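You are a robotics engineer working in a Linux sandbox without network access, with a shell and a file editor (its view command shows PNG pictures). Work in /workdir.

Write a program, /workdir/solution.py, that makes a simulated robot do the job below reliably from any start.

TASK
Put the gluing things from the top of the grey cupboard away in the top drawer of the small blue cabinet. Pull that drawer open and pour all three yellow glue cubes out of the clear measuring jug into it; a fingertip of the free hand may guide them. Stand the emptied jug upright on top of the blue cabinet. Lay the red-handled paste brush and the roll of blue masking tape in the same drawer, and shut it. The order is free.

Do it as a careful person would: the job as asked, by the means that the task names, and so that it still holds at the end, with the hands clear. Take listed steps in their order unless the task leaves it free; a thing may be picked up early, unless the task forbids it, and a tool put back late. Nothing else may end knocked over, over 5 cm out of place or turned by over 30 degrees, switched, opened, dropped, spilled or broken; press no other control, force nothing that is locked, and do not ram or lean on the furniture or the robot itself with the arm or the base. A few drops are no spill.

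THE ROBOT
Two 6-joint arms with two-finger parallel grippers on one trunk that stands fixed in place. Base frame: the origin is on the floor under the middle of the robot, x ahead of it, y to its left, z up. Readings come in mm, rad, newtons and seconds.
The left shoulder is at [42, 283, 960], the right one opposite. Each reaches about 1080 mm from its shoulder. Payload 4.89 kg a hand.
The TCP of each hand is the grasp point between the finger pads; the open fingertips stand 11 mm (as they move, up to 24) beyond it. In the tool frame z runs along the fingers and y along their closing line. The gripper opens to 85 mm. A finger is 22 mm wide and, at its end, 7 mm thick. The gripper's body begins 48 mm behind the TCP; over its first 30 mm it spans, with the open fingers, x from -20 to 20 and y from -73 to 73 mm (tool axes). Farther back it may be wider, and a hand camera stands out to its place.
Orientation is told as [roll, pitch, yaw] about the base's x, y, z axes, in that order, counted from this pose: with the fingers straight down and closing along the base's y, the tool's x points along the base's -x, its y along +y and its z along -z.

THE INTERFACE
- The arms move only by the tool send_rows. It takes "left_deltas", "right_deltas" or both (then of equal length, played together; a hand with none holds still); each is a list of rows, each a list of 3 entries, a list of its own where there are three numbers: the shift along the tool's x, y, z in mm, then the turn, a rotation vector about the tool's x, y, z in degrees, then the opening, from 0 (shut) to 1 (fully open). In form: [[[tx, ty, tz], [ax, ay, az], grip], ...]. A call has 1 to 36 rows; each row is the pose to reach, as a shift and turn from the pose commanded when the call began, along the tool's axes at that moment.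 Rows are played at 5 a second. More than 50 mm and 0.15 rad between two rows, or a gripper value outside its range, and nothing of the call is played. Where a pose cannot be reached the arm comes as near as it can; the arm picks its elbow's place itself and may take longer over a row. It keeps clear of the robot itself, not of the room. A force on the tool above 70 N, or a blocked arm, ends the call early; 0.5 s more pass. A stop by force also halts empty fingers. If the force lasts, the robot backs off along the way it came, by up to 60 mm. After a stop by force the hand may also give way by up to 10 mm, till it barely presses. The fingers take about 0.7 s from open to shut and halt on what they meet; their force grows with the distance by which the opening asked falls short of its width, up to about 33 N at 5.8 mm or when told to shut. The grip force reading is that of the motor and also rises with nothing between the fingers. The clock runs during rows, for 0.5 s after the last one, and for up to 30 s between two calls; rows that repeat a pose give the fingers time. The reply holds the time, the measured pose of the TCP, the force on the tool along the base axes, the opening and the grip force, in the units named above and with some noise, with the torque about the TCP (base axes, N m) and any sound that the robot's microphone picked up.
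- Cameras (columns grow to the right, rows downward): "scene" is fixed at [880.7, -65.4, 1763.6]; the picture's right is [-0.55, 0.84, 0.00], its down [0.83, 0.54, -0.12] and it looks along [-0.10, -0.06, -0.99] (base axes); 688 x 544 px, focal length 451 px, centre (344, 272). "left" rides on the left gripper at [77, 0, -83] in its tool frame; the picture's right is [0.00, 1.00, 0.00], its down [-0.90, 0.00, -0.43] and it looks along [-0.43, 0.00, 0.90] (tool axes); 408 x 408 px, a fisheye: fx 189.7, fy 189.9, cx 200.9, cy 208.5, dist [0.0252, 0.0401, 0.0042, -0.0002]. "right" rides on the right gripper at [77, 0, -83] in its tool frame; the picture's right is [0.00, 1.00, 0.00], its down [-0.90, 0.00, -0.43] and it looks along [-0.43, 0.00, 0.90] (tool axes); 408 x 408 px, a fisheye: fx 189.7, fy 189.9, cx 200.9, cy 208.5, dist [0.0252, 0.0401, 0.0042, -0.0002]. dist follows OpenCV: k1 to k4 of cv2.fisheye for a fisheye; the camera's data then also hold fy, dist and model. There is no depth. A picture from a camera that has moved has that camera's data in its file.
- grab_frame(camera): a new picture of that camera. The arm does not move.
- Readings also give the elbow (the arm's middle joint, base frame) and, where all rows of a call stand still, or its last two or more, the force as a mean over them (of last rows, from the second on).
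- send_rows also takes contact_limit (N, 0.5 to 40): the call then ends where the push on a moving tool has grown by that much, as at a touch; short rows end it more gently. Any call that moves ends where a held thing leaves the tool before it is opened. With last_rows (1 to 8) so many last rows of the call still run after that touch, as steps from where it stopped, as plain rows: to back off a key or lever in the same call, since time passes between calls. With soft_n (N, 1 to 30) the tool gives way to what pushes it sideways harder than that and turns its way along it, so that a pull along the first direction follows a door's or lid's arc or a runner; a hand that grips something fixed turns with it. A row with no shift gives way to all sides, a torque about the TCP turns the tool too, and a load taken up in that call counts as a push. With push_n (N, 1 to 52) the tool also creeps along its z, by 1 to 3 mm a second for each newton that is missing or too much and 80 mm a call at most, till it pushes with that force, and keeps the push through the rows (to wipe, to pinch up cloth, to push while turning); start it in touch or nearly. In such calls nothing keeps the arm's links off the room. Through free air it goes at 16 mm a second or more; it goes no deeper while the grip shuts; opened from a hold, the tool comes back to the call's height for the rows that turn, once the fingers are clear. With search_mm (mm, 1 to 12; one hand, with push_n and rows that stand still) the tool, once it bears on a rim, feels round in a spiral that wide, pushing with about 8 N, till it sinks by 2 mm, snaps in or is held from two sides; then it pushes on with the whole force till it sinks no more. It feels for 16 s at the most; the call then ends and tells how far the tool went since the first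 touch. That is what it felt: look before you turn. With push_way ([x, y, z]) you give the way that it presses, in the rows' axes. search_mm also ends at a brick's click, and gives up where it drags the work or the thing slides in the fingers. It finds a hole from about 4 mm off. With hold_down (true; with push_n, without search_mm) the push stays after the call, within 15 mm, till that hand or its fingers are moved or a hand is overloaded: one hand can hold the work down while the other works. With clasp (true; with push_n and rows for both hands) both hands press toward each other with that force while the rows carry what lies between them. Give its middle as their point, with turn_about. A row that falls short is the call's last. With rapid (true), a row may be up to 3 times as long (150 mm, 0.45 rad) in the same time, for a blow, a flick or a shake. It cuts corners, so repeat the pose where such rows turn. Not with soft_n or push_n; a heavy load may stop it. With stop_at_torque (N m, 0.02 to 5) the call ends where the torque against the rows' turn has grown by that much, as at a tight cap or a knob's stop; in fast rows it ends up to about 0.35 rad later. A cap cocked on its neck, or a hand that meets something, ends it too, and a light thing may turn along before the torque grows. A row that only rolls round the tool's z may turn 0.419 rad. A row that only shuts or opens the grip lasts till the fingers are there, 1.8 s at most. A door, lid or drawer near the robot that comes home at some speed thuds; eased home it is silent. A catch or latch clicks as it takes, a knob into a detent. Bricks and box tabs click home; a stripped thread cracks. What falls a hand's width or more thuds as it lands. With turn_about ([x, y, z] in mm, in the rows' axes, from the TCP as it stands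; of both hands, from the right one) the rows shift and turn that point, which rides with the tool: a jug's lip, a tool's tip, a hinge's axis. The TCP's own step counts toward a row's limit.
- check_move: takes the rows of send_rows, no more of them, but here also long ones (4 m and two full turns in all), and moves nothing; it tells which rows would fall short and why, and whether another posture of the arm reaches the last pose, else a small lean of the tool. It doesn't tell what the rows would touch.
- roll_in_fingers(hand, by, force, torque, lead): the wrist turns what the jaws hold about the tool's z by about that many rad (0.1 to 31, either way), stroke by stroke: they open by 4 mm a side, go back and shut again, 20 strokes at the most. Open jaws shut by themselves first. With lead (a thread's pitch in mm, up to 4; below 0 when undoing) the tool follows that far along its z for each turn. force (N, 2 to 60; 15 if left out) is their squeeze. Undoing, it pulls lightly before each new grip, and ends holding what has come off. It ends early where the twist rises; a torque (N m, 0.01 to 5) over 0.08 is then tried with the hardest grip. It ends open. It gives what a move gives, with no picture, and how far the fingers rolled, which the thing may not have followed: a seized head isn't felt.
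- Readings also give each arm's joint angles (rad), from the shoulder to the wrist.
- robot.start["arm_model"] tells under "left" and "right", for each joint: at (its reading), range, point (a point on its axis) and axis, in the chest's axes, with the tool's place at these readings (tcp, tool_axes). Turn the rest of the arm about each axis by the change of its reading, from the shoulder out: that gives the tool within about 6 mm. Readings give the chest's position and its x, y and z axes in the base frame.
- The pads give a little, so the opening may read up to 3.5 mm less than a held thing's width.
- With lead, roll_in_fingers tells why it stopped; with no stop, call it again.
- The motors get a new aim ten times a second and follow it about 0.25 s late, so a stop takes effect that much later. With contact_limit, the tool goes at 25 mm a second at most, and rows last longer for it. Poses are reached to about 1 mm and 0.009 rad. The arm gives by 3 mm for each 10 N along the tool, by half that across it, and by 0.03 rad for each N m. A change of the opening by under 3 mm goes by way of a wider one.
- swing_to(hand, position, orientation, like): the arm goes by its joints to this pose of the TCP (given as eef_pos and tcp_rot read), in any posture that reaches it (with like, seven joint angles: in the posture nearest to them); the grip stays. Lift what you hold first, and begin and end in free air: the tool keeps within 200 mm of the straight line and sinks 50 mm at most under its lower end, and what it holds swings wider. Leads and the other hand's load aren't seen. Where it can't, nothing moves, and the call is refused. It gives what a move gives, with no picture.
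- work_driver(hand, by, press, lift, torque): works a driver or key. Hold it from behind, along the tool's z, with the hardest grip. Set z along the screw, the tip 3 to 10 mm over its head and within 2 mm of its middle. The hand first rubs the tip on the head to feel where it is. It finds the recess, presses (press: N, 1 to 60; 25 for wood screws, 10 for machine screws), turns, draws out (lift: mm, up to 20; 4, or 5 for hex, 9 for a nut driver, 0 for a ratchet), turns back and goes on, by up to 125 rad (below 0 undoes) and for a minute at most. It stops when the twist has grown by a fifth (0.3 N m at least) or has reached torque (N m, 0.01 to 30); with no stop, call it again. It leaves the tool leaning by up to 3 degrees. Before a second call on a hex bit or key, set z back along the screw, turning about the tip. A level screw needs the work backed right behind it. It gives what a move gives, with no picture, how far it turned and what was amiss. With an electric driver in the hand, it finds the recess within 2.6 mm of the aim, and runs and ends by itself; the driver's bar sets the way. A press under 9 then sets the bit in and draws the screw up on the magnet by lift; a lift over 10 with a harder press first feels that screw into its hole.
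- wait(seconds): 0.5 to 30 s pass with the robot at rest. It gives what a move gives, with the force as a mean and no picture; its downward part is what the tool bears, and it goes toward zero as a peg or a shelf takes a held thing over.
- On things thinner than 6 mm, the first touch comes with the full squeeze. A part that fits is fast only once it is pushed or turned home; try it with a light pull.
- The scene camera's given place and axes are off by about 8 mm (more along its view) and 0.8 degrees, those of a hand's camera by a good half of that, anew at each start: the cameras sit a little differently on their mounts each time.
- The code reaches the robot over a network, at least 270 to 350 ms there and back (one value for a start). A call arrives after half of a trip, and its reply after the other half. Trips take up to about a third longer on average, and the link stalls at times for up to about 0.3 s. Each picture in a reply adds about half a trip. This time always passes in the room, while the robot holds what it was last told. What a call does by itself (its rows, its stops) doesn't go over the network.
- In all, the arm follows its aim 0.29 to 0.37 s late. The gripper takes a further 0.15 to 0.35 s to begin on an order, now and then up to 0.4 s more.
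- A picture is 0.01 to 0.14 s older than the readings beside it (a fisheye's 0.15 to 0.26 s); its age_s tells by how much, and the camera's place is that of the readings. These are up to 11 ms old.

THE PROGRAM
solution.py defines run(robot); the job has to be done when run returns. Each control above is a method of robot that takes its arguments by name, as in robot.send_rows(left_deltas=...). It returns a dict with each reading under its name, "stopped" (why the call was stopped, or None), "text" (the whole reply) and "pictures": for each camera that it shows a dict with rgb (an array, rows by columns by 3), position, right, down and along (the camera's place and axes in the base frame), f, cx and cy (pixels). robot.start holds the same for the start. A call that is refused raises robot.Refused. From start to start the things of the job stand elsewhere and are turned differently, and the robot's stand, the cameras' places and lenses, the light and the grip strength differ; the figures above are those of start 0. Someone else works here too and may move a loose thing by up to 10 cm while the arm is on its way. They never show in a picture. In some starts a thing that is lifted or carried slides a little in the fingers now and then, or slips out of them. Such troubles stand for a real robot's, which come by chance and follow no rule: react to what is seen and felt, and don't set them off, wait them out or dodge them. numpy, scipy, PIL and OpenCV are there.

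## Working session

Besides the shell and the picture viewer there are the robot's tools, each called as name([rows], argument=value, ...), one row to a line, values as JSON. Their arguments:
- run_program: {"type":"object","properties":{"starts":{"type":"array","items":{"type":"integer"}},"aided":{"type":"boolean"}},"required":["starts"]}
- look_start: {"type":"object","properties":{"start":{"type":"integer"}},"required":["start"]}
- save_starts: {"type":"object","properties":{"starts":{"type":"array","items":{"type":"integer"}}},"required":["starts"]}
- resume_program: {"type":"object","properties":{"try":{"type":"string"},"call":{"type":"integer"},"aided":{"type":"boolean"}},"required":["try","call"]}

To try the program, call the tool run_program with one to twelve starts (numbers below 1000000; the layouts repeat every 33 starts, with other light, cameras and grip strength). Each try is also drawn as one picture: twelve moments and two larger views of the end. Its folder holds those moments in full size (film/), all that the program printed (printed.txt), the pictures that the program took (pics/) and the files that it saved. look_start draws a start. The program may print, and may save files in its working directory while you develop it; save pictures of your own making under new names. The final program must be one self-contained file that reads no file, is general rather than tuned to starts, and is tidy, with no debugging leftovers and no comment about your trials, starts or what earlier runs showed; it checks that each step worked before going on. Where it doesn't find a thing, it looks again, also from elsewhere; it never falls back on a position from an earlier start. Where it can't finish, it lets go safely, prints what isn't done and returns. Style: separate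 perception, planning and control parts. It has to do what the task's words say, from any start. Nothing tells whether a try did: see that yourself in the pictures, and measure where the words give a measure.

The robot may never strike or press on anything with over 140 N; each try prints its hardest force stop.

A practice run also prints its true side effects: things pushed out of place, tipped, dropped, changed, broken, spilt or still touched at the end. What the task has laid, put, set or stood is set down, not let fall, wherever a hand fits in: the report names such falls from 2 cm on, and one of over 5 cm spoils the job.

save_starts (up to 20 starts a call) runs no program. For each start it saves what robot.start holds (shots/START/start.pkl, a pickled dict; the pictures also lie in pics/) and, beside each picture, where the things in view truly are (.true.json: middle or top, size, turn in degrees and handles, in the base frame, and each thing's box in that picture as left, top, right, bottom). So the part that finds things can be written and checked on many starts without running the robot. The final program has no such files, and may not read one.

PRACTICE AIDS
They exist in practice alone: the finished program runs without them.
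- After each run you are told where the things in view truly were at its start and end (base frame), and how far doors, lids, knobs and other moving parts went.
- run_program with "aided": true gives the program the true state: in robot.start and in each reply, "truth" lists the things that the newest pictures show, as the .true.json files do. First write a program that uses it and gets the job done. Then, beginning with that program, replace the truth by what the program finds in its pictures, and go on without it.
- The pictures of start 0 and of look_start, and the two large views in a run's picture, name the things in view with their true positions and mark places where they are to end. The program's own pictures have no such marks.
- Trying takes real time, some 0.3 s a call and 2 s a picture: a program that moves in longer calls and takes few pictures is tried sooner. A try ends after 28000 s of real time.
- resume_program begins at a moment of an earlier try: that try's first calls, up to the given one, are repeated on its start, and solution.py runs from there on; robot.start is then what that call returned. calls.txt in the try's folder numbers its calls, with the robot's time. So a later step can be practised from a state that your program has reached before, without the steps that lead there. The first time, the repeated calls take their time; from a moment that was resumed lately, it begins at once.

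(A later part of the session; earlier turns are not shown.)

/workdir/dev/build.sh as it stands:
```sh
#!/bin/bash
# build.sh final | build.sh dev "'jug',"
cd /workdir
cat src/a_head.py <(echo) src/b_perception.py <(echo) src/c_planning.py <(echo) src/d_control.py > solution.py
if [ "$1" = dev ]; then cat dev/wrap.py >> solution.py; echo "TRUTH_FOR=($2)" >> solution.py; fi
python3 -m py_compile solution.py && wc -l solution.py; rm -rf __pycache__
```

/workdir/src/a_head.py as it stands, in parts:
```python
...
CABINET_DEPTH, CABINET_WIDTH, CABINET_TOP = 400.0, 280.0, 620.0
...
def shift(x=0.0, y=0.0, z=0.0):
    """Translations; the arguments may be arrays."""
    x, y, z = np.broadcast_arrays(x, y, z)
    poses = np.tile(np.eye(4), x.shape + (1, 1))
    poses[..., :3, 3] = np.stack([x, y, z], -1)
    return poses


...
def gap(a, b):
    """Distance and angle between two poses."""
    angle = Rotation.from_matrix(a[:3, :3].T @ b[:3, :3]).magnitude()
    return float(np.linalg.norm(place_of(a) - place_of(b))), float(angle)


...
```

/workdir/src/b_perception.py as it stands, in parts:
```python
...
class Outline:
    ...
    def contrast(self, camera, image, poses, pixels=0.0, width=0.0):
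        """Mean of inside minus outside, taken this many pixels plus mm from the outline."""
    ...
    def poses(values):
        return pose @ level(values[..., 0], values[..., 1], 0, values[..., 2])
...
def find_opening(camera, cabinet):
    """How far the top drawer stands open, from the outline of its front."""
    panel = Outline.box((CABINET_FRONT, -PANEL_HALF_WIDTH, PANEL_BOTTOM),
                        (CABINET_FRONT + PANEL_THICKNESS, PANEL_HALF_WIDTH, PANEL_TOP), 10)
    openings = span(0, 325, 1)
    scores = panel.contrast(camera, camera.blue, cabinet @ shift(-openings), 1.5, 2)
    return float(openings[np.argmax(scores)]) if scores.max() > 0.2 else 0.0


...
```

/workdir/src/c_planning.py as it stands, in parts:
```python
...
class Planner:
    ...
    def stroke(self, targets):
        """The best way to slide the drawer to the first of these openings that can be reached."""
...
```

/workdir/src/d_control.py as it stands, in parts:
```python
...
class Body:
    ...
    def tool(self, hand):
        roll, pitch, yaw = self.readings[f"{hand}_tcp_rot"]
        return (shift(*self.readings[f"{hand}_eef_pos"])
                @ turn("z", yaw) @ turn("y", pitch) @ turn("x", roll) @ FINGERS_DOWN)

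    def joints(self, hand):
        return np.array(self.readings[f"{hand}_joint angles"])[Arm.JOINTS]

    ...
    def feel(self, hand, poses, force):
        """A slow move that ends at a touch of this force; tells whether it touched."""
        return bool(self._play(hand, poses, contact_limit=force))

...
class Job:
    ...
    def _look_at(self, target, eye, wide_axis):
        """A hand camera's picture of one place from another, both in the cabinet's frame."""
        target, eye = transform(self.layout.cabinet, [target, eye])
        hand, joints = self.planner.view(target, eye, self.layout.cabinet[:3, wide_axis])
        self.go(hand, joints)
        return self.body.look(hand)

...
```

```bash
cd /workdir; cat src/d_control.py; cat dev/lib.py dev/t_ba.py dev/t_ba3.py
```

```text
# ======================================================================
# Control
# ======================================================================

ROWS_PER_CALL = 36
ATTEMPTS = 6            # at each step of the job
BAR_APPROACH_WIDTH = 34.0
OPENINGS = (300, 280, 260, 240)


class Body:
    """The robot's controls and readings, in terms of poses in the base frame."""

    def __init__(self, robot):
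        self.robot, self.readings = robot, robot.start
        chest = np.array(robot.start["chest position"])
        self.arms = {hand: Arm(hand, robot.start["arm_model"][hand], chest) for hand in HANDS}
        self.asked_width = {hand: FULL_OPENING for hand in HANDS}
        self.camera_offsets = {"scene": np.zeros(3)}
        for hand in HANDS:
            self.camera_offsets[hand] = hand_camera_offset(robot.start["pictures"][hand], self.tool(hand))

    def tool(self, hand):
        roll, pitch, yaw = self.readings[f"{hand}_tcp_rot"]
        return (shift(*self.readings[f"{hand}_eef_pos"])
                @ turn("z", yaw) @ turn("y", pitch) @ turn("x", roll) @ FINGERS_DOWN)

    def joints(self, hand):
        return np.array(self.readings[f"{hand}_joint angles"])[Arm.JOINTS]

    def width(self, hand):
        return self.readings[f"{hand}_grip_width"]

    def look(self, camera):
        """A new picture, taken once the arm has come to rest."""
        return Camera(self.robot.grab_frame(camera=camera)["pictures"][camera], self.camera_offsets[camera])

    def _call(self, control, **arguments):
        try:
            self.readings = control(**arguments)
        except self.robot.Refused as refusal:
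            raise Setback(f"a move was refused: {refusal}") from None
        return self.readings["stopped"]

    def _play(self, hand, poses, **options):
        """Runs the tool through poses; gives the reason if it was stopped on the way."""
        starts = [self.tool(hand), *poses[:-1]]
        poses = np.concatenate([straight(a, b, 45, 0.13) for a, b in zip(starts, poses)])
        for part in np.array_split(poses, math.ceil(len(poses) / (ROWS_PER_CALL - 1))):
            here = self.tool(hand)
            local = inverse(here) @ np.concatenate([straight(here, part[0], 48, 0.14), part[1:]])
            turns = np.degrees(Rotation.from_matrix(local[:, :3, :3]).as_rotvec())
            rows = [[place.tolist(), rotation.tolist(), self.asked_width[hand] / FULL_OPENING]
                    for place, rotation in zip(place_of(local), turns)]
            stopped = self._call(self.robot.send_rows, **{f"{hand}_deltas": rows}, **options)
            if stopped:
                return stopped
            if gap(self.tool(hand), part[-1])[0] > 15:
                return "it fell short"
        return None

    def move(self, hand, poses):
        """A move through free air."""
        stopped = self._play(hand, poses)
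        if stopped:
            raise Setback(f"the {hand} arm did not get there: {stopped}")

    def feel(self, hand, poses, force):
        """A slow move that ends at a touch of this force; tells whether it touched."""
        return bool(self._play(hand, poses, contact_limit=force))

    def grip(self, hand, width):
        """Sets the fingers' opening; gives the width that they came to."""
        self.asked_width[hand] = width
        self._play(hand, [self.tool(hand)])
        return self.width(hand)

    def travel(self, hand, path):
        """Follows joint angles: by rows where the tool's pose fixes them well, by short swings elsewhere."""
        arm = self.arms[hand]
        poses, wrists = arm.poses(path), np.sign(path[:, 4])
        regular = np.isfinite(np.where(wrists > 0, arm.solve(poses, 1)[1], arm.solve(poses, -1)[1]))
        by_rows = regular[:-1] & regular[1:] & (wrists[:-1] == wrists[1:])
        for rows, steps in itertools.groupby(range(1, len(path)), key=lambda step: by_rows[step - 1]):
            steps = list(steps)
            if rows:
                self.move(hand, poses[steps])
            else:
                for part in np.array_split(steps, math.ceil(len(steps) / 8)):
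                    self._swing(hand, path[part[-1]])
            if np.abs(self.joints(hand) - path[steps[-1]]).max() > 0.2:
                raise Setback(f"the {hand} arm took another posture")

    def _swing(self, hand, joints):
        pose = self.arms[hand].poses(joints)
        angles = Rotation.from_matrix((pose @ FINGERS_DOWN)[:3, :3]).as_euler("xyz")
        stopped = self._call(self.robot.swing_to, hand=hand, position=place_of(pose).tolist(),
                             orientation=angles.tolist(), like=np.insert(joints, 2, 0).tolist())
        if stopped:
            raise Setback(f"the {hand} arm did not get there: {stopped}")


def locate_cabinet(body):
    """The cabinet's pose; if it is not seen, the hands rise and spread for another look."""
    for _ in range(3):
        cabinet = find_cabinet([body.look(camera) for camera in ("scene", *HANDS)])
        if cabinet is not None:
            return cabinet
        for hand, side in zip(HANDS, (1, -1)):
            body.move(hand, [shift(-30, 110 * side, 70) @ body.tool(hand)])
    raise Setback("the blue cabinet was not found")


class Job:
    """The steps of the job. Each may be called again after a setback, and checks its own outcome."""

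    def __init__(self, body):
        self.body = body
        self.layout = Layout(locate_cabinet(body))
        self.layout.clutter = [(self.layout.cabinet, (CUPBOARD_X[0], CUPBOARD_Y[0], CUPBOARD_TOP),
                                (CUPBOARD_X[1], CUPBOARD_Y[1], CUPBOARD_TOP + JUG_HEIGHT))]
        self.planner = Planner(body.arms, self.layout, body.joints)
        self.held = None            # the grip in which a thing is held
        self.way_out = None         # the hand that is close to something, and its way back to free air
        self.cubes_in_jug = True

    # Moving about

    def _travel(self, hand, goal):
        if np.abs(self.body.joints(hand) - goal).max() > 0.01:
            space = self.planner.space(hand, self.body.asked_width[hand], self.layout.obstacles())
            path = space.route(self.body.joints(hand), goal)
            if path is None:
                raise Setback(f"no free way for the {hand} arm was found")
            self.body.travel(hand, path)

    def park(self, hand):
        self._travel(hand, self.body.arms[hand].parked)

    def go(self, hand, joints):
        """Brings one arm to a posture, with the other one out of its way."""
        self.park(other_hand(hand))
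        self._travel(hand, joints)

    def _come_before(self, hand, wrist, tool, width):
        """Brings the opened hand to where it can run in straight to this pose."""
        self.go(hand, self.body.arms[hand].solve(tool @ shift(0, 0, -STANDOFF), wrist)[0])
        if self.body.asked_width[hand] != width:
            self.body.grip(hand, width)

    def _leave(self):
        if self.way_out:
            (hand, poses), self.way_out = self.way_out, None
            self.body.move(hand, poses(self.body.tool(hand)))

    # Looking

    def _look_at(self, target, eye, wide_axis):
        """A hand camera's picture of one place from another, both in the cabinet's frame."""
        target, eye = transform(self.layout.cabinet, [target, eye])
        hand, joints = self.planner.view(target, eye, self.layout.cabinet[:3, wide_axis])
        self.go(hand, joints)
        return self.body.look(hand)

    def _note(self, camera, area):
        """Updates the layout with what a picture shows on an area; gives the names of the things seen."""
        found = {name: find(camera, area) for name, find in FINDERS.items()}
        found = {name: pose for name, pose in found.items() if pose is not None}
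        self.layout.things.update(found)
        return set(found)

    def survey_cupboard(self, along=0.5):
        area, y = self.layout.cupboard_top, CUPBOARD_Y[1] + along * (CUPBOARD_Y[0] - CUPBOARD_Y[1])
        camera = self._look_at((0, y, CUPBOARD_TOP), (-90, y, CUPBOARD_TOP + 420), 1)
        seen = self._note(camera, area)
        self.layout.clutter = find_clutter(camera, area.inner(15), self.layout.things)
        return seen

    def survey_drawer(self, height=380):
        front = CABINET_FRONT - self.layout.opening
        camera = self._look_at((front + 170, 0, DRAWER_FLOOR), (front + 60, 0, DRAWER_FLOOR + height), 0)
        self.layout.opening = find_opening(camera, self.layout.cabinet)
        self.layout.cubes, self.cubes_in_drawer = find_cubes(camera, self.layout.drawer_floor)
        return self._note(camera, self.layout.drawer_floor)

    def survey_cabinet(self, x=-140):
        camera = self._look_at((0, 0, CABINET_TOP), (x, 30, CABINET_TOP + 420), 0)
        seen = self._note(camera, self.layout.cabinet_top)
        if "jug" in seen:
            self.cubes_in_jug = find_cubes(camera, self.layout.cabinet_top.near(self.layout.things["jug"], 60))[1] > 0
        return seen

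    def locate(self, name):
        """Looks for a thing where it was last seen, then on every surface and from several places."""
        surveys = [(self.layout.cupboard_top, self.survey_cupboard), (self.layout.drawer_floor, self.survey_drawer),
                   (self.layout.cabinet_top, self.survey_cabinet)]
        last = self.layout.things.get(name)
        surveys.sort(key=lambda survey: last is None or not survey[0].contains(last))
        looks = [survey for _, survey in surveys] + [
            lambda: self.survey_cupboard(0.2), lambda: self.survey_cupboard(0.75),
            lambda: self.survey_drawer(250), lambda: self.survey_cabinet(-20)]
        if not any(name in look() for look in looks):
            raise Setback(f"the {name} was not found")

    def lies_on(self, name, area):
        return name in self.layout.things and area.contains(self.layout.things[name])

    # The drawer

    def _slide_drawer(self, targets):
        """Takes the drawer by its bar and slides it to the first of these openings that is within reach."""
        stroke = self.planner.stroke(targets)
        hand, body = stroke.hand, self.body
        self._come_before(hand, stroke.wrist, stroke.poses[0], BAR_APPROACH_WIDTH)
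        self.way_out = hand, straight_back
        body.move(hand, stroke.poses[:1] @ shift(0, 0, -45))
        if body.feel(hand, stroke.poses[:1], 6):
            raise Setback("the hand touched something on its way to the drawer's bar")
        if abs(body.grip(hand, 0) - BAR_THICKNESS) > 4:
            raise Setback("the drawer's bar was missed")
        body.grip(hand, BAR_THICKNESS + 3)
        if stroke.opening > 0:
            body.feel(hand, stroke.poses[1:], 25)
        else:
            beyond = shift(*10 * self.layout.cabinet[:3, 0]) @ stroke.poses[-1]
            if not body.feel(hand, stroke.poses[1:-1], 15):
                body.feel(hand, straight(body.tool(hand), beyond, 2), 8)
        self.layout.opening -= dot(place_of(body.tool(hand) - stroke.poses[0]), self.layout.cabinet[:3, 0])
        body.grip(hand, BAR_APPROACH_WIDTH)
        self._leave()

    def open_drawer(self):
        if self.layout.opening < OPENINGS[-1] - 15:
            camera = self._look_at((-130, 0, CABINET_TOP), (-330, 90, CABINET_TOP + 280), 0)
            self.layout.cabinet = refine_cabinet([camera], self.layout.cabinet)[0]
            self.layout.opening = find_opening(camera, self.layout.cabinet)
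            self._slide_drawer(OPENINGS)
        self.survey_drawer()
        if self.layout.opening < OPENINGS[-1] - 15:
            raise Setback("the drawer did not come open")

    def shut_drawer(self):
        self._slide_drawer([0])
        left_open = self.layout.opening
        camera = self._look_at((-200, 0, CABINET_TOP), (-300, 0, CABINET_TOP + 280), 0)
        self.layout.opening = find_opening(camera, self.layout.cabinet)
        if max(left_open, self.layout.opening) > 8:
            raise Setback("the drawer is not shut")

    # Things

    def _check_hold(self):
        grasps = self.held.grasps
        if abs(self.body.width(self.held.hand) - grasps.width) > grasps.width_tolerance:
            raise Setback(f"the {grasps.name} is not rightly in the fingers")

    def _track(self, grip, thing):
        """The thing's pose from a new picture close to it."""
        name = grip.grasps.name
        area = Area(thing, (-120, 120), (-120, 120), 0)
        pose = FINDERS[name](self.body.look(grip.hand), area)
        if pose is not None and name == "tape":
            pose = shift(*place_of(pose - thing)) @ thing
        if pose is None or gap(pose, thing)[0] > 25 or gap(pose, thing)[1] > 20 * DEG:
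            raise Setback(f"the {name} is no longer where it was")
        self.layout.things[name] = pose
        return pose

    def _take(self, transfer):
        grip, thing, body = transfer.grip, transfer.thing, self.body
        hand, grasps = grip.hand, grip.grasps
        self._come_before(hand, grip.wrist, thing @ grip.hold, grasps.approach_width)
        self.way_out = hand, straight_back
        for distance in (55, 35):
            thing = self._track(grip, thing)
            if not self.planner.approaches(grip, thing):
                raise Setback(f"the way to the {grasps.name} is not free")
            tool = thing @ grip.hold
            aligned = tool @ shift(0, 0, place_of(inverse(tool) @ body.tool(hand))[2])
            body.move(hand, [aligned, *straight(aligned, tool @ shift(0, 0, -distance), 25)])
        if body.feel(hand, straight(body.tool(hand), tool, 5), 4) and gap(body.tool(hand), tool)[0] > 5:
            raise Setback(f"the hand touched something on its way to the {grasps.name}")
        body.grip(hand, 0)
        self.held, self.way_out = grip, (hand, grasps.leaving)
        self._check_hold()
        body.move(hand, straight(tool, shift(0, 0, LIFT) @ tool, 12))
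        self._check_hold()

    def _set_down(self, goals):
        grip, body = self.held, self.body
        placement = self.planner.placement(grip, body.tool(grip.hand), goals)
        if placement is None:
            raise Setback(f"no way to set the {grip.grasps.name} down was found")
        _, goal, path = placement
        body.move(grip.hand, path)
        self._check_hold()
        below = shift(0, 0, -5) @ goal @ grip.hold
        if not body.feel(grip.hand, straight(path[-1], below, 2.5), grip.grasps.landing_force):
            raise Setback(f"the {grip.grasps.name} met no support")
        self.layout.things[grip.grasps.name] = goal
        self._let_go()

    def _let_go(self):
        grip, self.held = self.held, None
        self.body.grip(grip.hand, grip.grasps.release_width)
        self._leave()

    def _pour(self):
        grip, body = self.held, self.body
        pouring = self.planner.pouring(grip, body.tool(grip.hand))
        if pouring is None:
            raise Setback("no way to pour was found")
        _, spot, path = pouring
        body.move(grip.hand, path)
        self._check_hold()
        tilts = pouring_tilts(FULL_TILT)
        poses = pouring_poses(spot, tilts) @ grip.hold
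        body.move(grip.hand, poses[tilts < 80 * DEG])
        body.feel(grip.hand, poses[tilts >= 80 * DEG], 10)
        reached = np.argmin([gap(pose, body.tool(grip.hand))[1] for pose in poses])
        body.move(grip.hand, [poses[reached]] * 5 + list(poses[:reached + 1][::-3]) + [poses[0]])
        self._check_hold()

    def _deliver(self, grasps, choices, pour=False):
        """Brings a thing to one of the goals, by way of another place on the cupboard if need be."""
        for may_relay in (True, True, False):
            transfer, goals = self.planner.delivery(grasps, choices, pour, may_relay)
            last_leg = any(goals is choice for choice in choices)
            self._take(transfer)
            if pour and last_leg:
                self._pour()
            self._set_down(goals)
            if last_leg:
                return
            self.locate(grasps.name)

    def empty_jug(self):
        self.locate("jug")
        if self.cubes_in_jug or not self.lies_on("jug", self.layout.cabinet_top):
            self._deliver(JUG_STRAP, [self.planner.cabinet_goals()], pour=self.cubes_in_jug)
            self.locate("jug")
        if self.cubes_in_jug or not self.lies_on("jug", self.layout.cabinet_top):
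            raise Setback("the jug does not stand empty on the cabinet")
        self.survey_drawer()

    def lay_in_drawer(self, grasps):
        name = grasps.name
        self.locate(name)
        if not self.lies_on(name, self.layout.drawer_floor):
            self._deliver(grasps, [self.planner.drawer_goals(name, crowded) for crowded in (False, True)])
            self.locate(name)
        if not self.lies_on(name, self.layout.drawer_floor):
            raise Setback(f"the {name} is not in the drawer")

    def recover(self):
        """Lets go of what is held, on the support below it, and draws the hand back into free air."""
        if self.held:
            self._let_go()
        elif self.way_out and self.body.asked_width[self.way_out[0]] < 20:
            self.body.grip(self.way_out[0], BAR_APPROACH_WIDTH)
        self._leave()


def attempt(job, step):
    """Tries a step until it works out; tells whether it did."""
    for _ in range(ATTEMPTS):
        try:
            job.recover()
            step()
            return True
        except Setback as setback:
            print(f"Setback: {setback}.")
    return False


def run(robot):
    try:
        job = Job(Body(robot))
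    except Setback as setback:
        print(f"Nothing is done: {setback}.")
        return
    steps = {"opening the drawer": job.open_drawer,
             "pouring the cubes and standing the jug on the cabinet": job.empty_jug,
             "laying the brush in the drawer": lambda: job.lay_in_drawer(BRUSH_FERRULE),
             "laying the tape in the drawer": lambda: job.lay_in_drawer(TAPE_WALL),
             "shutting the drawer": job.shut_drawer,
             "drawing the arms back": lambda: [job.park(hand) for hand in HANDS]}
    undone = [text for text, step in steps.items() if not attempt(job, step)]
    print("Not done: " + "; ".join(undone) + "." if undone else "The job is done.")
import sys,glob,pickle,json,time,os
exec(open('/workdir/src/a_head.py').read()+open('/workdir/src/b_perception.py').read()+open('/workdir/src/c_planning.py').read())
np.set_printoptions(precision=2,suppress=True,linewidth=200)
_w=open('/workdir/dev/wrap.py').read(); exec(_w[_w.index('def _truth'):_w.index('def _who')])
def tool(d,h):
    T=np.eye(4); T[:3,:3]=Rotation.from_euler('xyz',d[h+'_tcp_rot']).as_matrix(); T[:3,3]=d[h+'_eef_pos']; return T@FINGERS_DOWN
def load(f):
    d=pickle.load(open(f,'rb')); d['T']=_truth(d['truth']); d['f']=f; return d
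def looks(pattern,who=''):
    for f in sorted(glob.glob(f'/workdir/runs/{pattern}/l*.pkl')):
        d=load(f)
        if who in d['who']: yield d
def sheet(ims,cols,out='/workdir/dev/m.png'):
    h=max(i.shape[0] for i in ims); w=max(i.shape[1] for i in ims); rows=-(-len(ims)//cols)
    S=np.zeros((rows*h,cols*w,3),np.uint8)
    for k,i in enumerate(ims):
        if i.ndim==2: i=np.repeat(np.clip(i*255,0,255).astype(np.uint8)[...,None],3,2)
        S[k//cols*h:k//cols*h+i.shape[0],k%cols*w:k%cols*w+i.shape[1]]=i
    cv2.imwrite(out,S[:,:,::-1])
def draw(cam,pts=None,scale=1,label='',gain=1,crop=None,color=(255,255,0)):
    im=cv2.resize(np.clip(cam.rgb*gain,0,255).astype(np.uint8),None,fx=scale,fy=scale,interpolation=cv2.INTER_CUBIC)
    if pts is not None:
        for u,v in (cam.project(pts)+0.5)*scale-0.5:
            if 0<=u<im.shape[1]-1 and 0<=v<im.shape[0]-1: im[int(round(v)),int(round(u))]=color
    if crop: im=im[int(crop[1]*scale):int(crop[3]*scale),int(crop[0]*scale):int(crop[2]*scale)].copy()
    cv2.putText(im,label,(3,12),0,0.42,(255,255,0),1); return im
if __name__=='__main__':
    ds=[load(f'/workdir/runs/{sys.argv[1]}/l{int(n):03d}.pkl') for n in sys.argv[3:]]
    sheet([draw(Camera(d['pic']),label=d['f'][-8:-4]+d['who'][4:25]) for d in ds],int(sys.argv[2]))
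exec(open('/workdir/dev/lib.py').read().split("if __name__")[0])
from scipy.optimize import least_squares
def cam_with(pic,e):
    c=Camera(pic,e[:3]); c.axes=Rotation.from_rotvec(e[3:]*DEG).as_matrix().T@c.axes; return c
def edges(c,outline,pose,image,reach=6):
    counts,across=outline._seen_from(c,pose)
    P=transform(pose,outline.points); Q=transform(pose,outline.points+across)
    uv=c.project(P); n=unit(c.project(Q)-uv)
    s=np.arange(-reach-3,reach+3.01,0.25)
    px=(uv[:,None]+s[:,None]*n[:,None]).astype(np.float32)
    v=cv2.remap(image,px,None,cv2.INTER_LINEAR); ok=cv2.remap(c.clear,px,None,cv2.INTER_LINEAR).min(1)>0.99
    step=v[:,:-12]-v[:,12:]; k=np.argmax(step,1); st=step.max(1)
    w=np.clip(step-0.5*st[:,None],0,None); off=(w*s[6:-6]).sum(1)/(w.sum(1)+1e-9)
    m=counts&ok&(st>0.25)
    return outline.points[m],uv[m]+off[m,None]*n[m],n[m]
run=sys.argv[1]
for hand in HANDS:
    ds=[d for d in looks(run) if d['cam']==hand and 'cab' in d['T'] and 'track' not in d['who']]
    e=np.zeros(6)
    for it in range(3):
        data=[]
        for d in ds:
            c=cam_with(d['pic'],e); f=c.rgb; 
            img=c.blue if len(sys.argv)<3 else ((f[...,2]-(f[...,0]+f[...,1])/2)/70).astype(np.float32)
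            o=Outline.box((-200,-140,400),(200,140,620),10)
            data.append((d,*edges(c,o,d['T']['cab'],img)))
        def res(x):
            return np.concatenate([dot(cam_with(d['pic'],x[:6]).project(transform(d['T']['cab'],P))-uv,n)+x[6] for d,P,uv,n in data]+[x[:3]/8,x[3:6]/0.8])
        r=least_squares(res,np.append(e,0),loss='cauchy',f_scale=0.4); e=r.x[:6]
    print(hand,len(ds),'fit',r.x,'pads',ds[-1]['off'],'med',np.median(np.abs(r.fun)).round(2))
    for d,P,uv,n in data:
        rr=dot(cam_with(d['pic'],e).project(transform(d['T']['cab'],P))-uv,n)+r.x[6]; print('   ',d['f'][-8:-4],len(P),np.median(np.abs(rr)).round(2),end='')
    print()
    if hand=='left':
        d=load(f'/workdir/runs/{run}/l007.pkl'); c=cam_with(d['pic'],e); tip=fingertip(85)
        pts=[(x,s*42.5,z) for s in(-1,1) for x in (-11,11) for z in span(tip-37,tip,2)]+[(x,s*42.5,z) for s in(-1,1) for x in span(-11,11,2) for z in (tip-37,tip)]
        sheet([draw(c,transform(tool(d['last'],hand),pts),7,gain=2.2,crop=k) for k in((75,220,155,320),(255,220,335,320))],2)
exec(open('/workdir/dev/t_ba.py').read().split("run=sys.argv[1]")[0])
for hand in HANDS:
    ds=[d for r in sys.argv[1:] for d in looks(r) if d['cam']==hand and 'cab' in d['T'] and 'track' not in d['who']]
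    x=np.zeros(13); x[:3]=ds[-1]['off']-(0,0,4)
    def cab(d,x): return d['T']['cab']@level(x[7],x[8],x[9],x[10]*DEG)@np.diag([1+x[11]/400,1+x[12]/280,1,1])
    for it in range(3):
        data=[]
        for d in ds:
            c=cam_with(d['pic'],x[:6]); f=c.rgb; img=((f[...,2]-(f[...,0]+f[...,1])/2)/70).astype(np.float32)
            o=Outline.box((-200,-140,400),(200,140,620),10)
            data.append((d,*edges(c,o,cab(d,x),img)))
        def res(x):
            return np.concatenate([dot(cam_with(d['pic'],x[:6]).project(transform(cab(d,x),P))-uv,n)+x[6] for d,P,uv,n in data]+[x[:3]/8,x[3:6]/0.8])
        r=least_squares(res,x,loss='cauchy',f_scale=0.4); x=r.x
    print(hand,len(ds),'cam',x[:6],'px',x[6].round(2),'cab xyz yaw',x[7:11],'size',x[11:],'pads',ds[-1]['off'],'med',np.median(np.abs(r.fun)).round(2))
```

```bash
cd /workdir; python3 - <<'E'
import re
p='src/b_perception.py'; s=open(p).read()
s=s.replace("""    scores = panel.contrast(camera, camera.blue, cabinet @ shift(-openings), 1.5, 2)
""","""    scores = np.min([panel.contrast(camera, camera.blue, cabinet @ shift(-openings), 1.5, width)
                     for width in (2, 6)], axis=0)
""")
open(p,'w').write(s)
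p='src/d_control.py'; s=open(p).read()
s=s.replace("BAR_APPROACH_WIDTH = 34.0","BAR_APPROACH_WIDTH = 30.0")
s=s.replace("""        if body.feel(hand, stroke.poses[:1], 6):
""","""        if body.feel(hand, stroke.poses[:1], 6) and gap(body.tool(hand), stroke.poses[0])[0] > 7:
""")
s=s.replace("self._look_at((-200, 0, CABINET_TOP), (-300, 0, CABINET_TOP + 280), 0)","self._look_at((-170, 0, CABINET_TOP), (-170, 0, CABINET_TOP + 300), 0)")
s=s.replace("self._look_at((-130, 0, CABINET_TOP), (-330, 90, CABINET_TOP + 280), 0)","self._look_at((-100, 0, CABINET_TOP), (-170, 0, CABINET_TOP + 330), 0)")
s=s.replace("        self.cubes_in_jug = True\n","        self.cubes_in_jug, self.cubes_in_drawer = True, 0\n")
s=s.replace("if np.abs(self.body.joints(hand) - goal).max() > 0.01:","if np.abs(self.body.joints(hand) - goal).max() > 0.03:")
open(p,'w').write(s)
E
dev/build.sh dev "'jug',"; ls runs
```

```text
1625 solution.py
003_start0
004_start0
005_start0
006_start0
007_start9
008_start0
009_start0
```

run_program(starts=[1,2,3,4,9,15], aided=true)

```text
start 1: the program ran to its end; ended at 476 s after 140 calls; force stops 0; side effects: none; picture: runs/010_start1/film.png
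truly, at the start (base frame, mm): top drawer middle [763.0, 70.0, 537.0], slid to 0.0 (shut 0.0, open 315.0); measuring jug middle [770.0, -246.0, 872.0], turned -90.0 degrees; jelly glue cube middle [758.0, -212.0, 816.0], turned 90.0 degrees; jelly glue cube middle [758.0, -252.0, 816.0], turned 90.0 degrees; jelly glue cube middle [794.0, -232.0, 816.0], turned 90.0 degrees; drawer cabinet top top [845.0, 70.0, 620.0], turned -90.0 degrees; paste brush middle [793.0, -569.0, 808.0], turned 179.0 degrees; masking tape middle [934.0, -236.0, 812.0], turned -139.0 degrees
truly, at the end (base frame, mm): top drawer middle [763.0, 70.0, 537.0], slid to -0.0 (shut 0.0, open 315.0); measuring jug middle [844.0, 59.0, 692.0], turned -107.0 degrees; drawer cabinet top top [845.0, 70.0, 620.0], turned -90.0 degrees
truly, parts that move: top drawer slides from 0 (shut) to 315 (open) mm: 0 at the start, 0 to 294.6 on the way, -0 at the end; second drawer slides from 0 (shut) to 315 (open) mm: 0 at the start, 0 to 0 on the way, 0 at the end; third drawer slides from 0 (shut) to 315 (open) mm: 0 at the start, 0 to 0 on the way, 0 at the end; fourth drawer slides from 0 (shut) to 315 (open) mm: 0 at the start, 0 to 0 on the way, 0 at the end; left low cupboard door turns from 0 (shut) to 108 (open) degrees: 0 at the start, 0 to 0 on the way, 0 at the end; fifth drawer slides from 0 (shut) to 315 (open) mm: 0 at the start, 0 to 0 on the way, 0 at the end; right low cupboard door turns from 0 (shut) to 108 (open) degrees: 0 at the start, 0 to 0 on the way, 0 at the end
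Setback: the brush is not rightly in the fingers.
The job is done.

start 2: the program ran to its end; ended at 433 s after 126 calls; force stops 0; side effects: none; picture: runs/010_start2/film.png
truly, at the start (base frame, mm): top drawer middle [863.0, 170.0, 537.0], slid to 0.0 (shut 0.0, open 315.0); measuring jug middle [870.0, -244.0, 872.0], turned -90.0 degrees; jelly glue cube middle [858.0, -209.0, 816.0], turned 90.0 degrees; jelly glue cube middle [858.0, -249.0, 816.0], turned 90.0 degrees; jelly glue cube middle [894.0, -229.0, 816.0], turned 90.0 degrees; drawer cabinet top top [945.0, 170.0, 620.0], turned -90.0 degrees; paste brush middle [832.0, -503.0, 808.0], turned 165.0 degrees; masking tape middle [1078.0, -237.0, 812.0], turned 23.0 degrees
truly, at the end (base frame, mm): top drawer middle [863.0, 170.0, 537.0], slid to -0.0 (shut 0.0, open 315.0); measuring jug middle [899.0, 153.0, 692.0], turned -71.0 degrees; drawer cabinet top top [945.0, 170.0, 620.0], turned -90.0 degrees
truly, parts that move: top drawer slides from 0 (shut) to 315 (open) mm: 0 at the start, 0 to 293.5 on the way, -0 at the end; second drawer slides from 0 (shut) to 315 (open) mm: 0 at the start, 0 to 0 on the way, 0 at the end; third drawer slides from 0 (shut) to 315 (open) mm: 0 at the start, 0 to 0 on the way, 0 at the end; fourth drawer slides from 0 (shut) to 315 (open) mm: 0 at the start, 0 to 0 on the way, 0 at the end; left low cupboard door turns from 0 (shut) to 108 (open) degrees: 0 at the start, 0 to 0 on the way, 0 at the end; fifth drawer slides from 0 (shut) to 315 (open) mm: 0 at the start, 0 to 0 on the way, 0 at the end; right low cupboard door turns from 0 (shut) to 108 (open) degrees: 0 at the start, 0 to 0 on the way, 0 at the end
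The job is done.

start 3: the program ran to its end; ended at 399 s after 123 calls; force stops 0; side effects: none; picture: runs/010_start3/film.png
truly, at the start (base frame, mm): top drawer middle [763.0, 270.0, 537.0], slid to 0.0 (shut 0.0, open 315.0); measuring jug middle [816.0, -115.0, 872.0], turned -90.0 degrees; jelly glue cube middle [804.0, -80.0, 816.0], turned 90.0 degrees; jelly glue cube middle [804.0, -120.0, 816.0], turned 90.0 degrees; jelly glue cube middle [840.0, -100.0, 816.0], turned 90.0 degrees; drawer cabinet top top [845.0, 270.0, 620.0], turned -90.0 degrees; paste brush middle [772.0, -455.0, 808.0], turned -99.0 degrees; masking tape middle [951.0, -400.0, 812.0], turned -166.0 degrees
truly, at the end (base frame, mm): top drawer middle [470.0, 270.0, 537.0], slid to 292.3 (shut 0.0, open 315.0); measuring jug middle [826.0, 238.0, 692.0], turned -84.0 degrees; top drawer inside top [544.0, 270.0, 516.0], turned -90.0 degrees; jelly glue cube middle [478.0, 291.0, 531.0], turned -60.0 degrees; jelly glue cube middle [420.0, 226.0, 527.0], turned -137.0 degrees; jelly glue cube middle [393.0, 287.0, 531.0], turned 1.0 degrees; drawer cabinet top top [845.0, 270.0, 620.0], turned -90.0 degrees; paste brush middle [534.0, 265.0, 524.0], turned 42.0 degrees; masking tape middle [468.0, 305.0, 528.0], turned -166.0 degrees
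truly, parts that move: top drawer slides from 0 (shut) to 315 (open) mm: 0 at the start, 0 to 296.2 on the way, 292.3 at the end; second drawer slides from 0 (shut) to 315 (open) mm: 0 at the start, 0 to 0 on the way, 0 at the end; third drawer slides from 0 (shut) to 315 (open) mm: 0 at the start, 0 to 0 on the way, 0 at the end; fourth drawer slides from 0 (shut) to 315 (open) mm: 0 at the start, 0 to 0 on the way, 0 at the end; fifth drawer slides from 0 (shut) to 315 (open) mm: 0 at the start, 0 to 0 on the way, 0 at the end; left low cupboard door turns from 0 (shut) to 108 (open) degrees: 0 at the start, 0 to 0 on the way, 0 at the end; right low cupboard door turns from 0 (shut) to 108 (open) degrees: 0 at the start, 0 to 0 on the way, 0 at the end
Setback: the hand touched something on its way to the drawer's bar.
Setback: the hand touched something on its way to the drawer's bar.
Setback: the hand touched something on its way to the drawer's bar.
Setback: the hand touched something on its way to the drawer's bar.
Setback: the hand touched something on its way to the drawer's bar.
Setback: the hand touched something on its way to the drawer's bar.
Not done: shutting the drawer.

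start 4: the program ran to its end; ended at 430 s after 132 calls; force stops 0; side effects: none; picture: runs/010_start4/film.png
truly, at the start (base frame, mm): top drawer middle [813.0, 120.0, 537.0], slid to 0.0 (shut 0.0, open 315.0); measuring jug middle [868.0, -265.0, 872.0], turned -90.0 degrees; jelly glue cube middle [856.0, -230.0, 816.0], turned 90.0 degrees; jelly glue cube middle [856.0, -270.0, 816.0], turned 90.0 degrees; jelly glue cube middle [892.0, -250.0, 816.0], turned 90.0 degrees; drawer cabinet top top [895.0, 120.0, 620.0], turned -90.0 degrees; paste brush middle [932.0, -627.0, 808.0], turned 7.0 degrees; masking tape middle [1019.0, -446.0, 812.0], turned 43.0 degrees
truly, at the end (base frame, mm): top drawer middle [813.0, 120.0, 537.0], slid to -0.0 (shut 0.0, open 315.0); measuring jug middle [902.0, 125.0, 692.0], turned -96.0 degrees; drawer cabinet top top [895.0, 120.0, 620.0], turned -90.0 degrees
truly, parts that move: top drawer slides from 0 (shut) to 315 (open) mm: 0 at the start, 0 to 293.9 on the way, -0 at the end; second drawer slides from 0 (shut) to 315 (open) mm: 0 at the start, 0 to 0 on the way, 0 at the end; third drawer slides from 0 (shut) to 315 (open) mm: 0 at the start, 0 to 0 on the way, 0 at the end; fourth drawer slides from 0 (shut) to 315 (open) mm: 0 at the start, 0 to 0 on the way, 0 at the end; left low cupboard door turns from 0 (shut) to 108 (open) degrees: 0 at the start, 0 to 0 on the way, 0 at the end; fifth drawer slides from 0 (shut) to 315 (open) mm: 0 at the start, 0 to 0 on the way, 0 at the end
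Setback: the jug met no support.
Setback: the way to the brush is not free.
The job is done.

start 9: the program ran to its end; ended at 431 s after 132 calls; force stops 0; side effects: none; picture: runs/010_start9/film.png
truly, at the start (base frame, mm): top drawer middle [765.0, -455.0, 537.0], slid to 0.0 (shut 0.0, open 315.0); measuring jug middle [542.0, -689.0, 872.0], turned -135.0 degrees; jelly glue cube middle [558.0, -656.0, 816.0], turned 45.0 degrees; jelly glue cube middle [529.0, -684.0, 816.0], turned 45.0 degrees; jelly glue cube middle [569.0, -695.0, 816.0], turned 45.0 degrees; drawer cabinet top top [824.0, -513.0, 620.0], turned -135.0 degrees; paste brush middle [428.0, -1033.0, 808.0], turned -28.0 degrees; masking tape middle [471.0, -873.0, 812.0], turned 63.0 degrees
truly, at the end (base frame, mm): top drawer middle [765.0, -455.0, 537.0], slid to -0.0 (shut 0.0, open 315.0); measuring jug middle [834.0, -504.0, 692.0], turned 64.0 degrees; jelly glue cube middle [740.0, -526.0, 527.0], turned -151.0 degrees; jelly glue cube middle [891.0, -576.0, 531.0], turned 97.0 degrees; jelly glue cube middle [795.0, -588.0, 527.0], turned -36.0 degrees; drawer cabinet top top [824.0, -513.0, 620.0], turned -135.0 degrees; masking tape middle [762.0, -397.0, 528.0], turned 61.0 degrees
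truly, parts that move: top drawer slides from 0 (shut) to 315 (open) mm: 0 at the start, 0 to 293.2 on the way, -0 at the end; second drawer slides from 0 (shut) to 315 (open) mm: 0 at the start, 0 to 0 on the way, 0 at the end; third drawer slides from 0 (shut) to 315 (open) mm: 0 at the start, 0 to 0 on the way, 0 at the end; fourth drawer slides from 0 (shut) to 315 (open) mm: 0 at the start, 0 to 0 on the way, 0 at the end; left low cupboard door turns from 0 (shut) to 108 (open) degrees: 0 at the start, 0 to 0 on the way, 0 at the end; fifth drawer slides from 0 (shut) to 315 (open) mm: 0 at the start, 0 to 0 on the way, 0 at the end
Setback: the brush is not rightly in the fingers.
The job is done.

start 15: the program ran to its end; ended at 490 s after 119 calls; force stops 0; side effects: none; picture: runs/010_start15/film.png
truly, at the start (base frame, mm): top drawer middle [963.0, 370.0, 537.0], slid to 0.0 (shut 0.0, open 315.0); measuring jug middle [970.0, 22.0, 872.0], turned -90.0 degrees; jelly glue cube middle [958.0, 57.0, 816.0], turned 90.0 degrees; jelly glue cube middle [958.0, 17.0, 816.0], turned 90.0 degrees; jelly glue cube middle [994.0, 37.0, 816.0], turned 90.0 degrees; drawer cabinet top top [1045.0, 370.0, 620.0], turned -90.0 degrees; paste brush middle [1041.0, -350.0, 808.0], turned 0.0 degrees; masking tape middle [1098.0, -208.0, 812.0], turned 20.0 degrees
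truly, at the end (base frame, mm): top drawer middle [963.0, 370.0, 537.0], slid to -0.0 (shut 0.0, open 315.0); measuring jug middle [1036.0, 358.0, 692.0], turned -131.0 degrees; drawer cabinet top top [1045.0, 370.0, 620.0], turned -90.0 degrees; paste brush middle [1041.0, -350.0, 808.0], turned 0.0 degrees
truly, parts that move: top drawer slides from 0 (shut) to 315 (open) mm: 0 at the start, 0 to 298.3 on the way, -0 at the end; second drawer slides from 0 (shut) to 315 (open) mm: 0 at the start, 0 to 0 on the way, 0 at the end; third drawer slides from 0 (shut) to 315 (open) mm: 0 at the start, 0 to 0 on the way, 0 at the end; fourth drawer slides from 0 (shut) to 315 (open) mm: 0 at the start, 0 to 0 on the way, 0 at the end; left low cupboard door turns from 0 (shut) to 108 (open) degrees: 0 at the start, 0 to 0 on the way, 0 at the end; fifth drawer slides from 0 (shut) to 315 (open) mm: 0 at the start, 0 to 0 on the way, 0 at the end
Setback: the way to the brush is not free.
Setback: the way to the brush is not free.
Setback: the way to the brush is not free.
Setback: the way to the brush is not free.
Setback: the way to the brush is not free.
Setback: the way to the brush is not free.
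Not done: laying the brush in the drawer.
```

```bash
cd /workdir; grep -n -B12 -A6 "SETBACK" runs/010_start1/log.txt | cut -c1-260; echo ------; grep -n -B14 -A8 "SETBACK" runs/010_start9/log.txt | cut -c1-260
```

```text
87-     delivery ('right', 1, 0.1, 'lean', 0, '') 0.1s
88-67 t243.4 r send 20 move<travel<_travel [745, -563, 1030] w 28.5 F [-0.5, 0.0, -1.2] T [-0.01, 0.02, -0.03] 
89-68 t248.4 r send 20 move<travel<_travel [766, -568, 934] w 28.5 F [0.5, 0.8, 0.2] T [-0.02, 0.0, 0.03] 
90-69 t250.3 r send 1 grip<_come_before<_take [766, -568, 934] w 78.6 F [0.3, 0.3, 0.1] T [0.02, 0.02, 0.01] 
91-70 look right look<_track<_take jug[849, 74, 620]73/0 brush[793, -569, 800]179/0 tape[934, -236, 800]-139/0 294.6
92-     found brush [801, -568, 800] 178 err (-8.3,-1.3,-1.4)
93-71 t253.0 r send 4 move<_take<_deliver [767, -567, 879] w 78.6 F [0.3, -1.2, 0.1] T [-0.01, 0.0, -0.03] 
94-72 look right look<_track<_take jug[849, 74, 620]73/0 brush[793, -569, 800]179/0 tape[934, -236, 800]-139/0 294.6
95-     found brush [802, -568, 800] 178 err (-9.4,-0.9,-0.9)
96-73 t255.2 r send 2 move<_take<_deliver [768, -566, 860] w 78.6 F [-0.6, -0.3, 0.3] T [0.01, -0.02, 0.0] 
97-74 t257.9 r send 8 feel<_take<_deliver [768, -568, 823] w 78.6 F [1.4, -0.3, 0.3] T [-0.04, -0.02, -0.03] 
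98-75 t260.1 r send 1 grip<_take<_deliver [768, -568, 824] w 0.0 F [0.8, -0.1, -0.1] T [-0.02, 0.01, 0.0] 
99:!! SETBACK the brush is not rightly in the fingers
100-76 t262.2 r send 1 grip<_let_go<recover [768, -568, 824] w 61.7 F [-0.4, 0.4, 0.8] T [-0.04, 0.01, 0.01] 
101-77 t265.0 r send 9 move<_leave<_let_go [767, -568, 953] w 61.7 F [-0.3, -0.7, -0.2] T [-0.04, -0.01, 0.01] 
102-78 t269.6 r send 17 move<travel<_travel [847, -552, 1146] w 61.7 F [-0.4, 0.8, -0.1] T [0.01, 0.02, 0.0] 
103-79 look right look<survey_cupboard<locate jug[849, 74, 620]73/0 brush[890, -586, 800]-180/0 tape[934, -236, 800]-139/0 294.6
104-     found brush [896, -587, 800] -180 err (-6.2,0.6,0.4)
105-     found tape [934, -239, 800] 0 err (1.8,2.2,139.4)
------
96-     found brush [428, -1032, 800] -29 err (-0.4,1.4,-0.6)
97-     found tape [475, -870, 800] -45 err (4.3,-2.3,-108.0)
98-     find_clutter [([272.0, -1159.0, 800.0], [92.0, 62.0, 50.0])] 0.0s
99-     delivery ('right', 1, 1.4, 'lean', 0, '') 0.1s
100-72 t253.4 r send 15 move<travel<_travel [457, -1049, 933] w 28.2 F [-0.2, 0.4, 0.1] T [-0.03, -0.01, -0.02] 
101-73 t255.2 r send 1 grip<_come_before<_take [456, -1049, 933] w 78.6 F [0.0, -1.0, -0.1] T [0.0, -0.01, 0.02] 
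102-74 look right look<_track<_take jug[827, -518, 620]-116/0 brush[428, -1033, 800]-28/0 tape[471, -873, 800]63/0 293.2
103-     found brush [427, -1031, 800] -28 err (-1.3,1.0,0.2)
104-75 t258.1 r send 4 move<_take<_deliver [458, -1047, 879] w 78.6 F [0.3, 0.5, 0.4] T [0.01, 0.0, 0.0] 
105-76 look right look<_track<_take jug[827, -518, 620]-116/0 brush[428, -1033, 800]-28/0 tape[471, -873, 800]63/0 293.2
106-     found brush [428, -1032, 800] -27 err (-0.5,1.0,0.6)
107-77 t260.4 r send 2 move<_take<_deliver [459, -1047, 859] w 78.6 F [-0.3, -0.3, -0.3] T [-0.01, -0.02, -0.04] 
108-78 t263.1 r send 8 feel<_take<_deliver [458, -1049, 825] w 78.9 F [0.4, 0.0, 0.7] T [-0.05, 0.04, 0.03] 
109-79 t265.1 r send 1 grip<_take<_deliver [458, -1049, 835] w 0.1 F [-0.6, 1.1, 20.3] T [0.1, 0.17, 0.03] 
110:!! SETBACK the brush is not rightly in the fingers
111-80 t268.0 r send 1 grip<_let_go<recover [458, -1050, 835] w 61.9 F [-0.3, -1.0, -0.4] T [0.04, -0.01, 0.0] 
112-81 t270.8 r send 9 move<_leave<_let_go [457, -1049, 956] w 61.9 F [-0.4, 0.6, 0.7] T [0.0, 0.01, -0.04] 
113-82 t274.8 r send 14 move<travel<_travel [382, -954, 1145] w 61.9 F [-0.2, -0.3, 0.4] T [-0.02, 0.0, 0.02] 
114-83 look right look<survey_cupboard<locate jug[827, -518, 620]-116/0 brush[358, -1040, 800]-35/0 tape[471, -873, 800]63/0 293.2
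115-     found brush [358, -1037, 800] -36 err (-1.8,3.0,-0.5)
116-     found tape [475, -870, 800] -45 err (4.3,-2.3,-108.0)
117-     find_clutter [([271.0, -1158.0, 800.0], [63.0, 92.0, 50.0])] 0.1s
118-     delivery ('right', 1, 1.8, 'lean', 5, '') 0.2s
```

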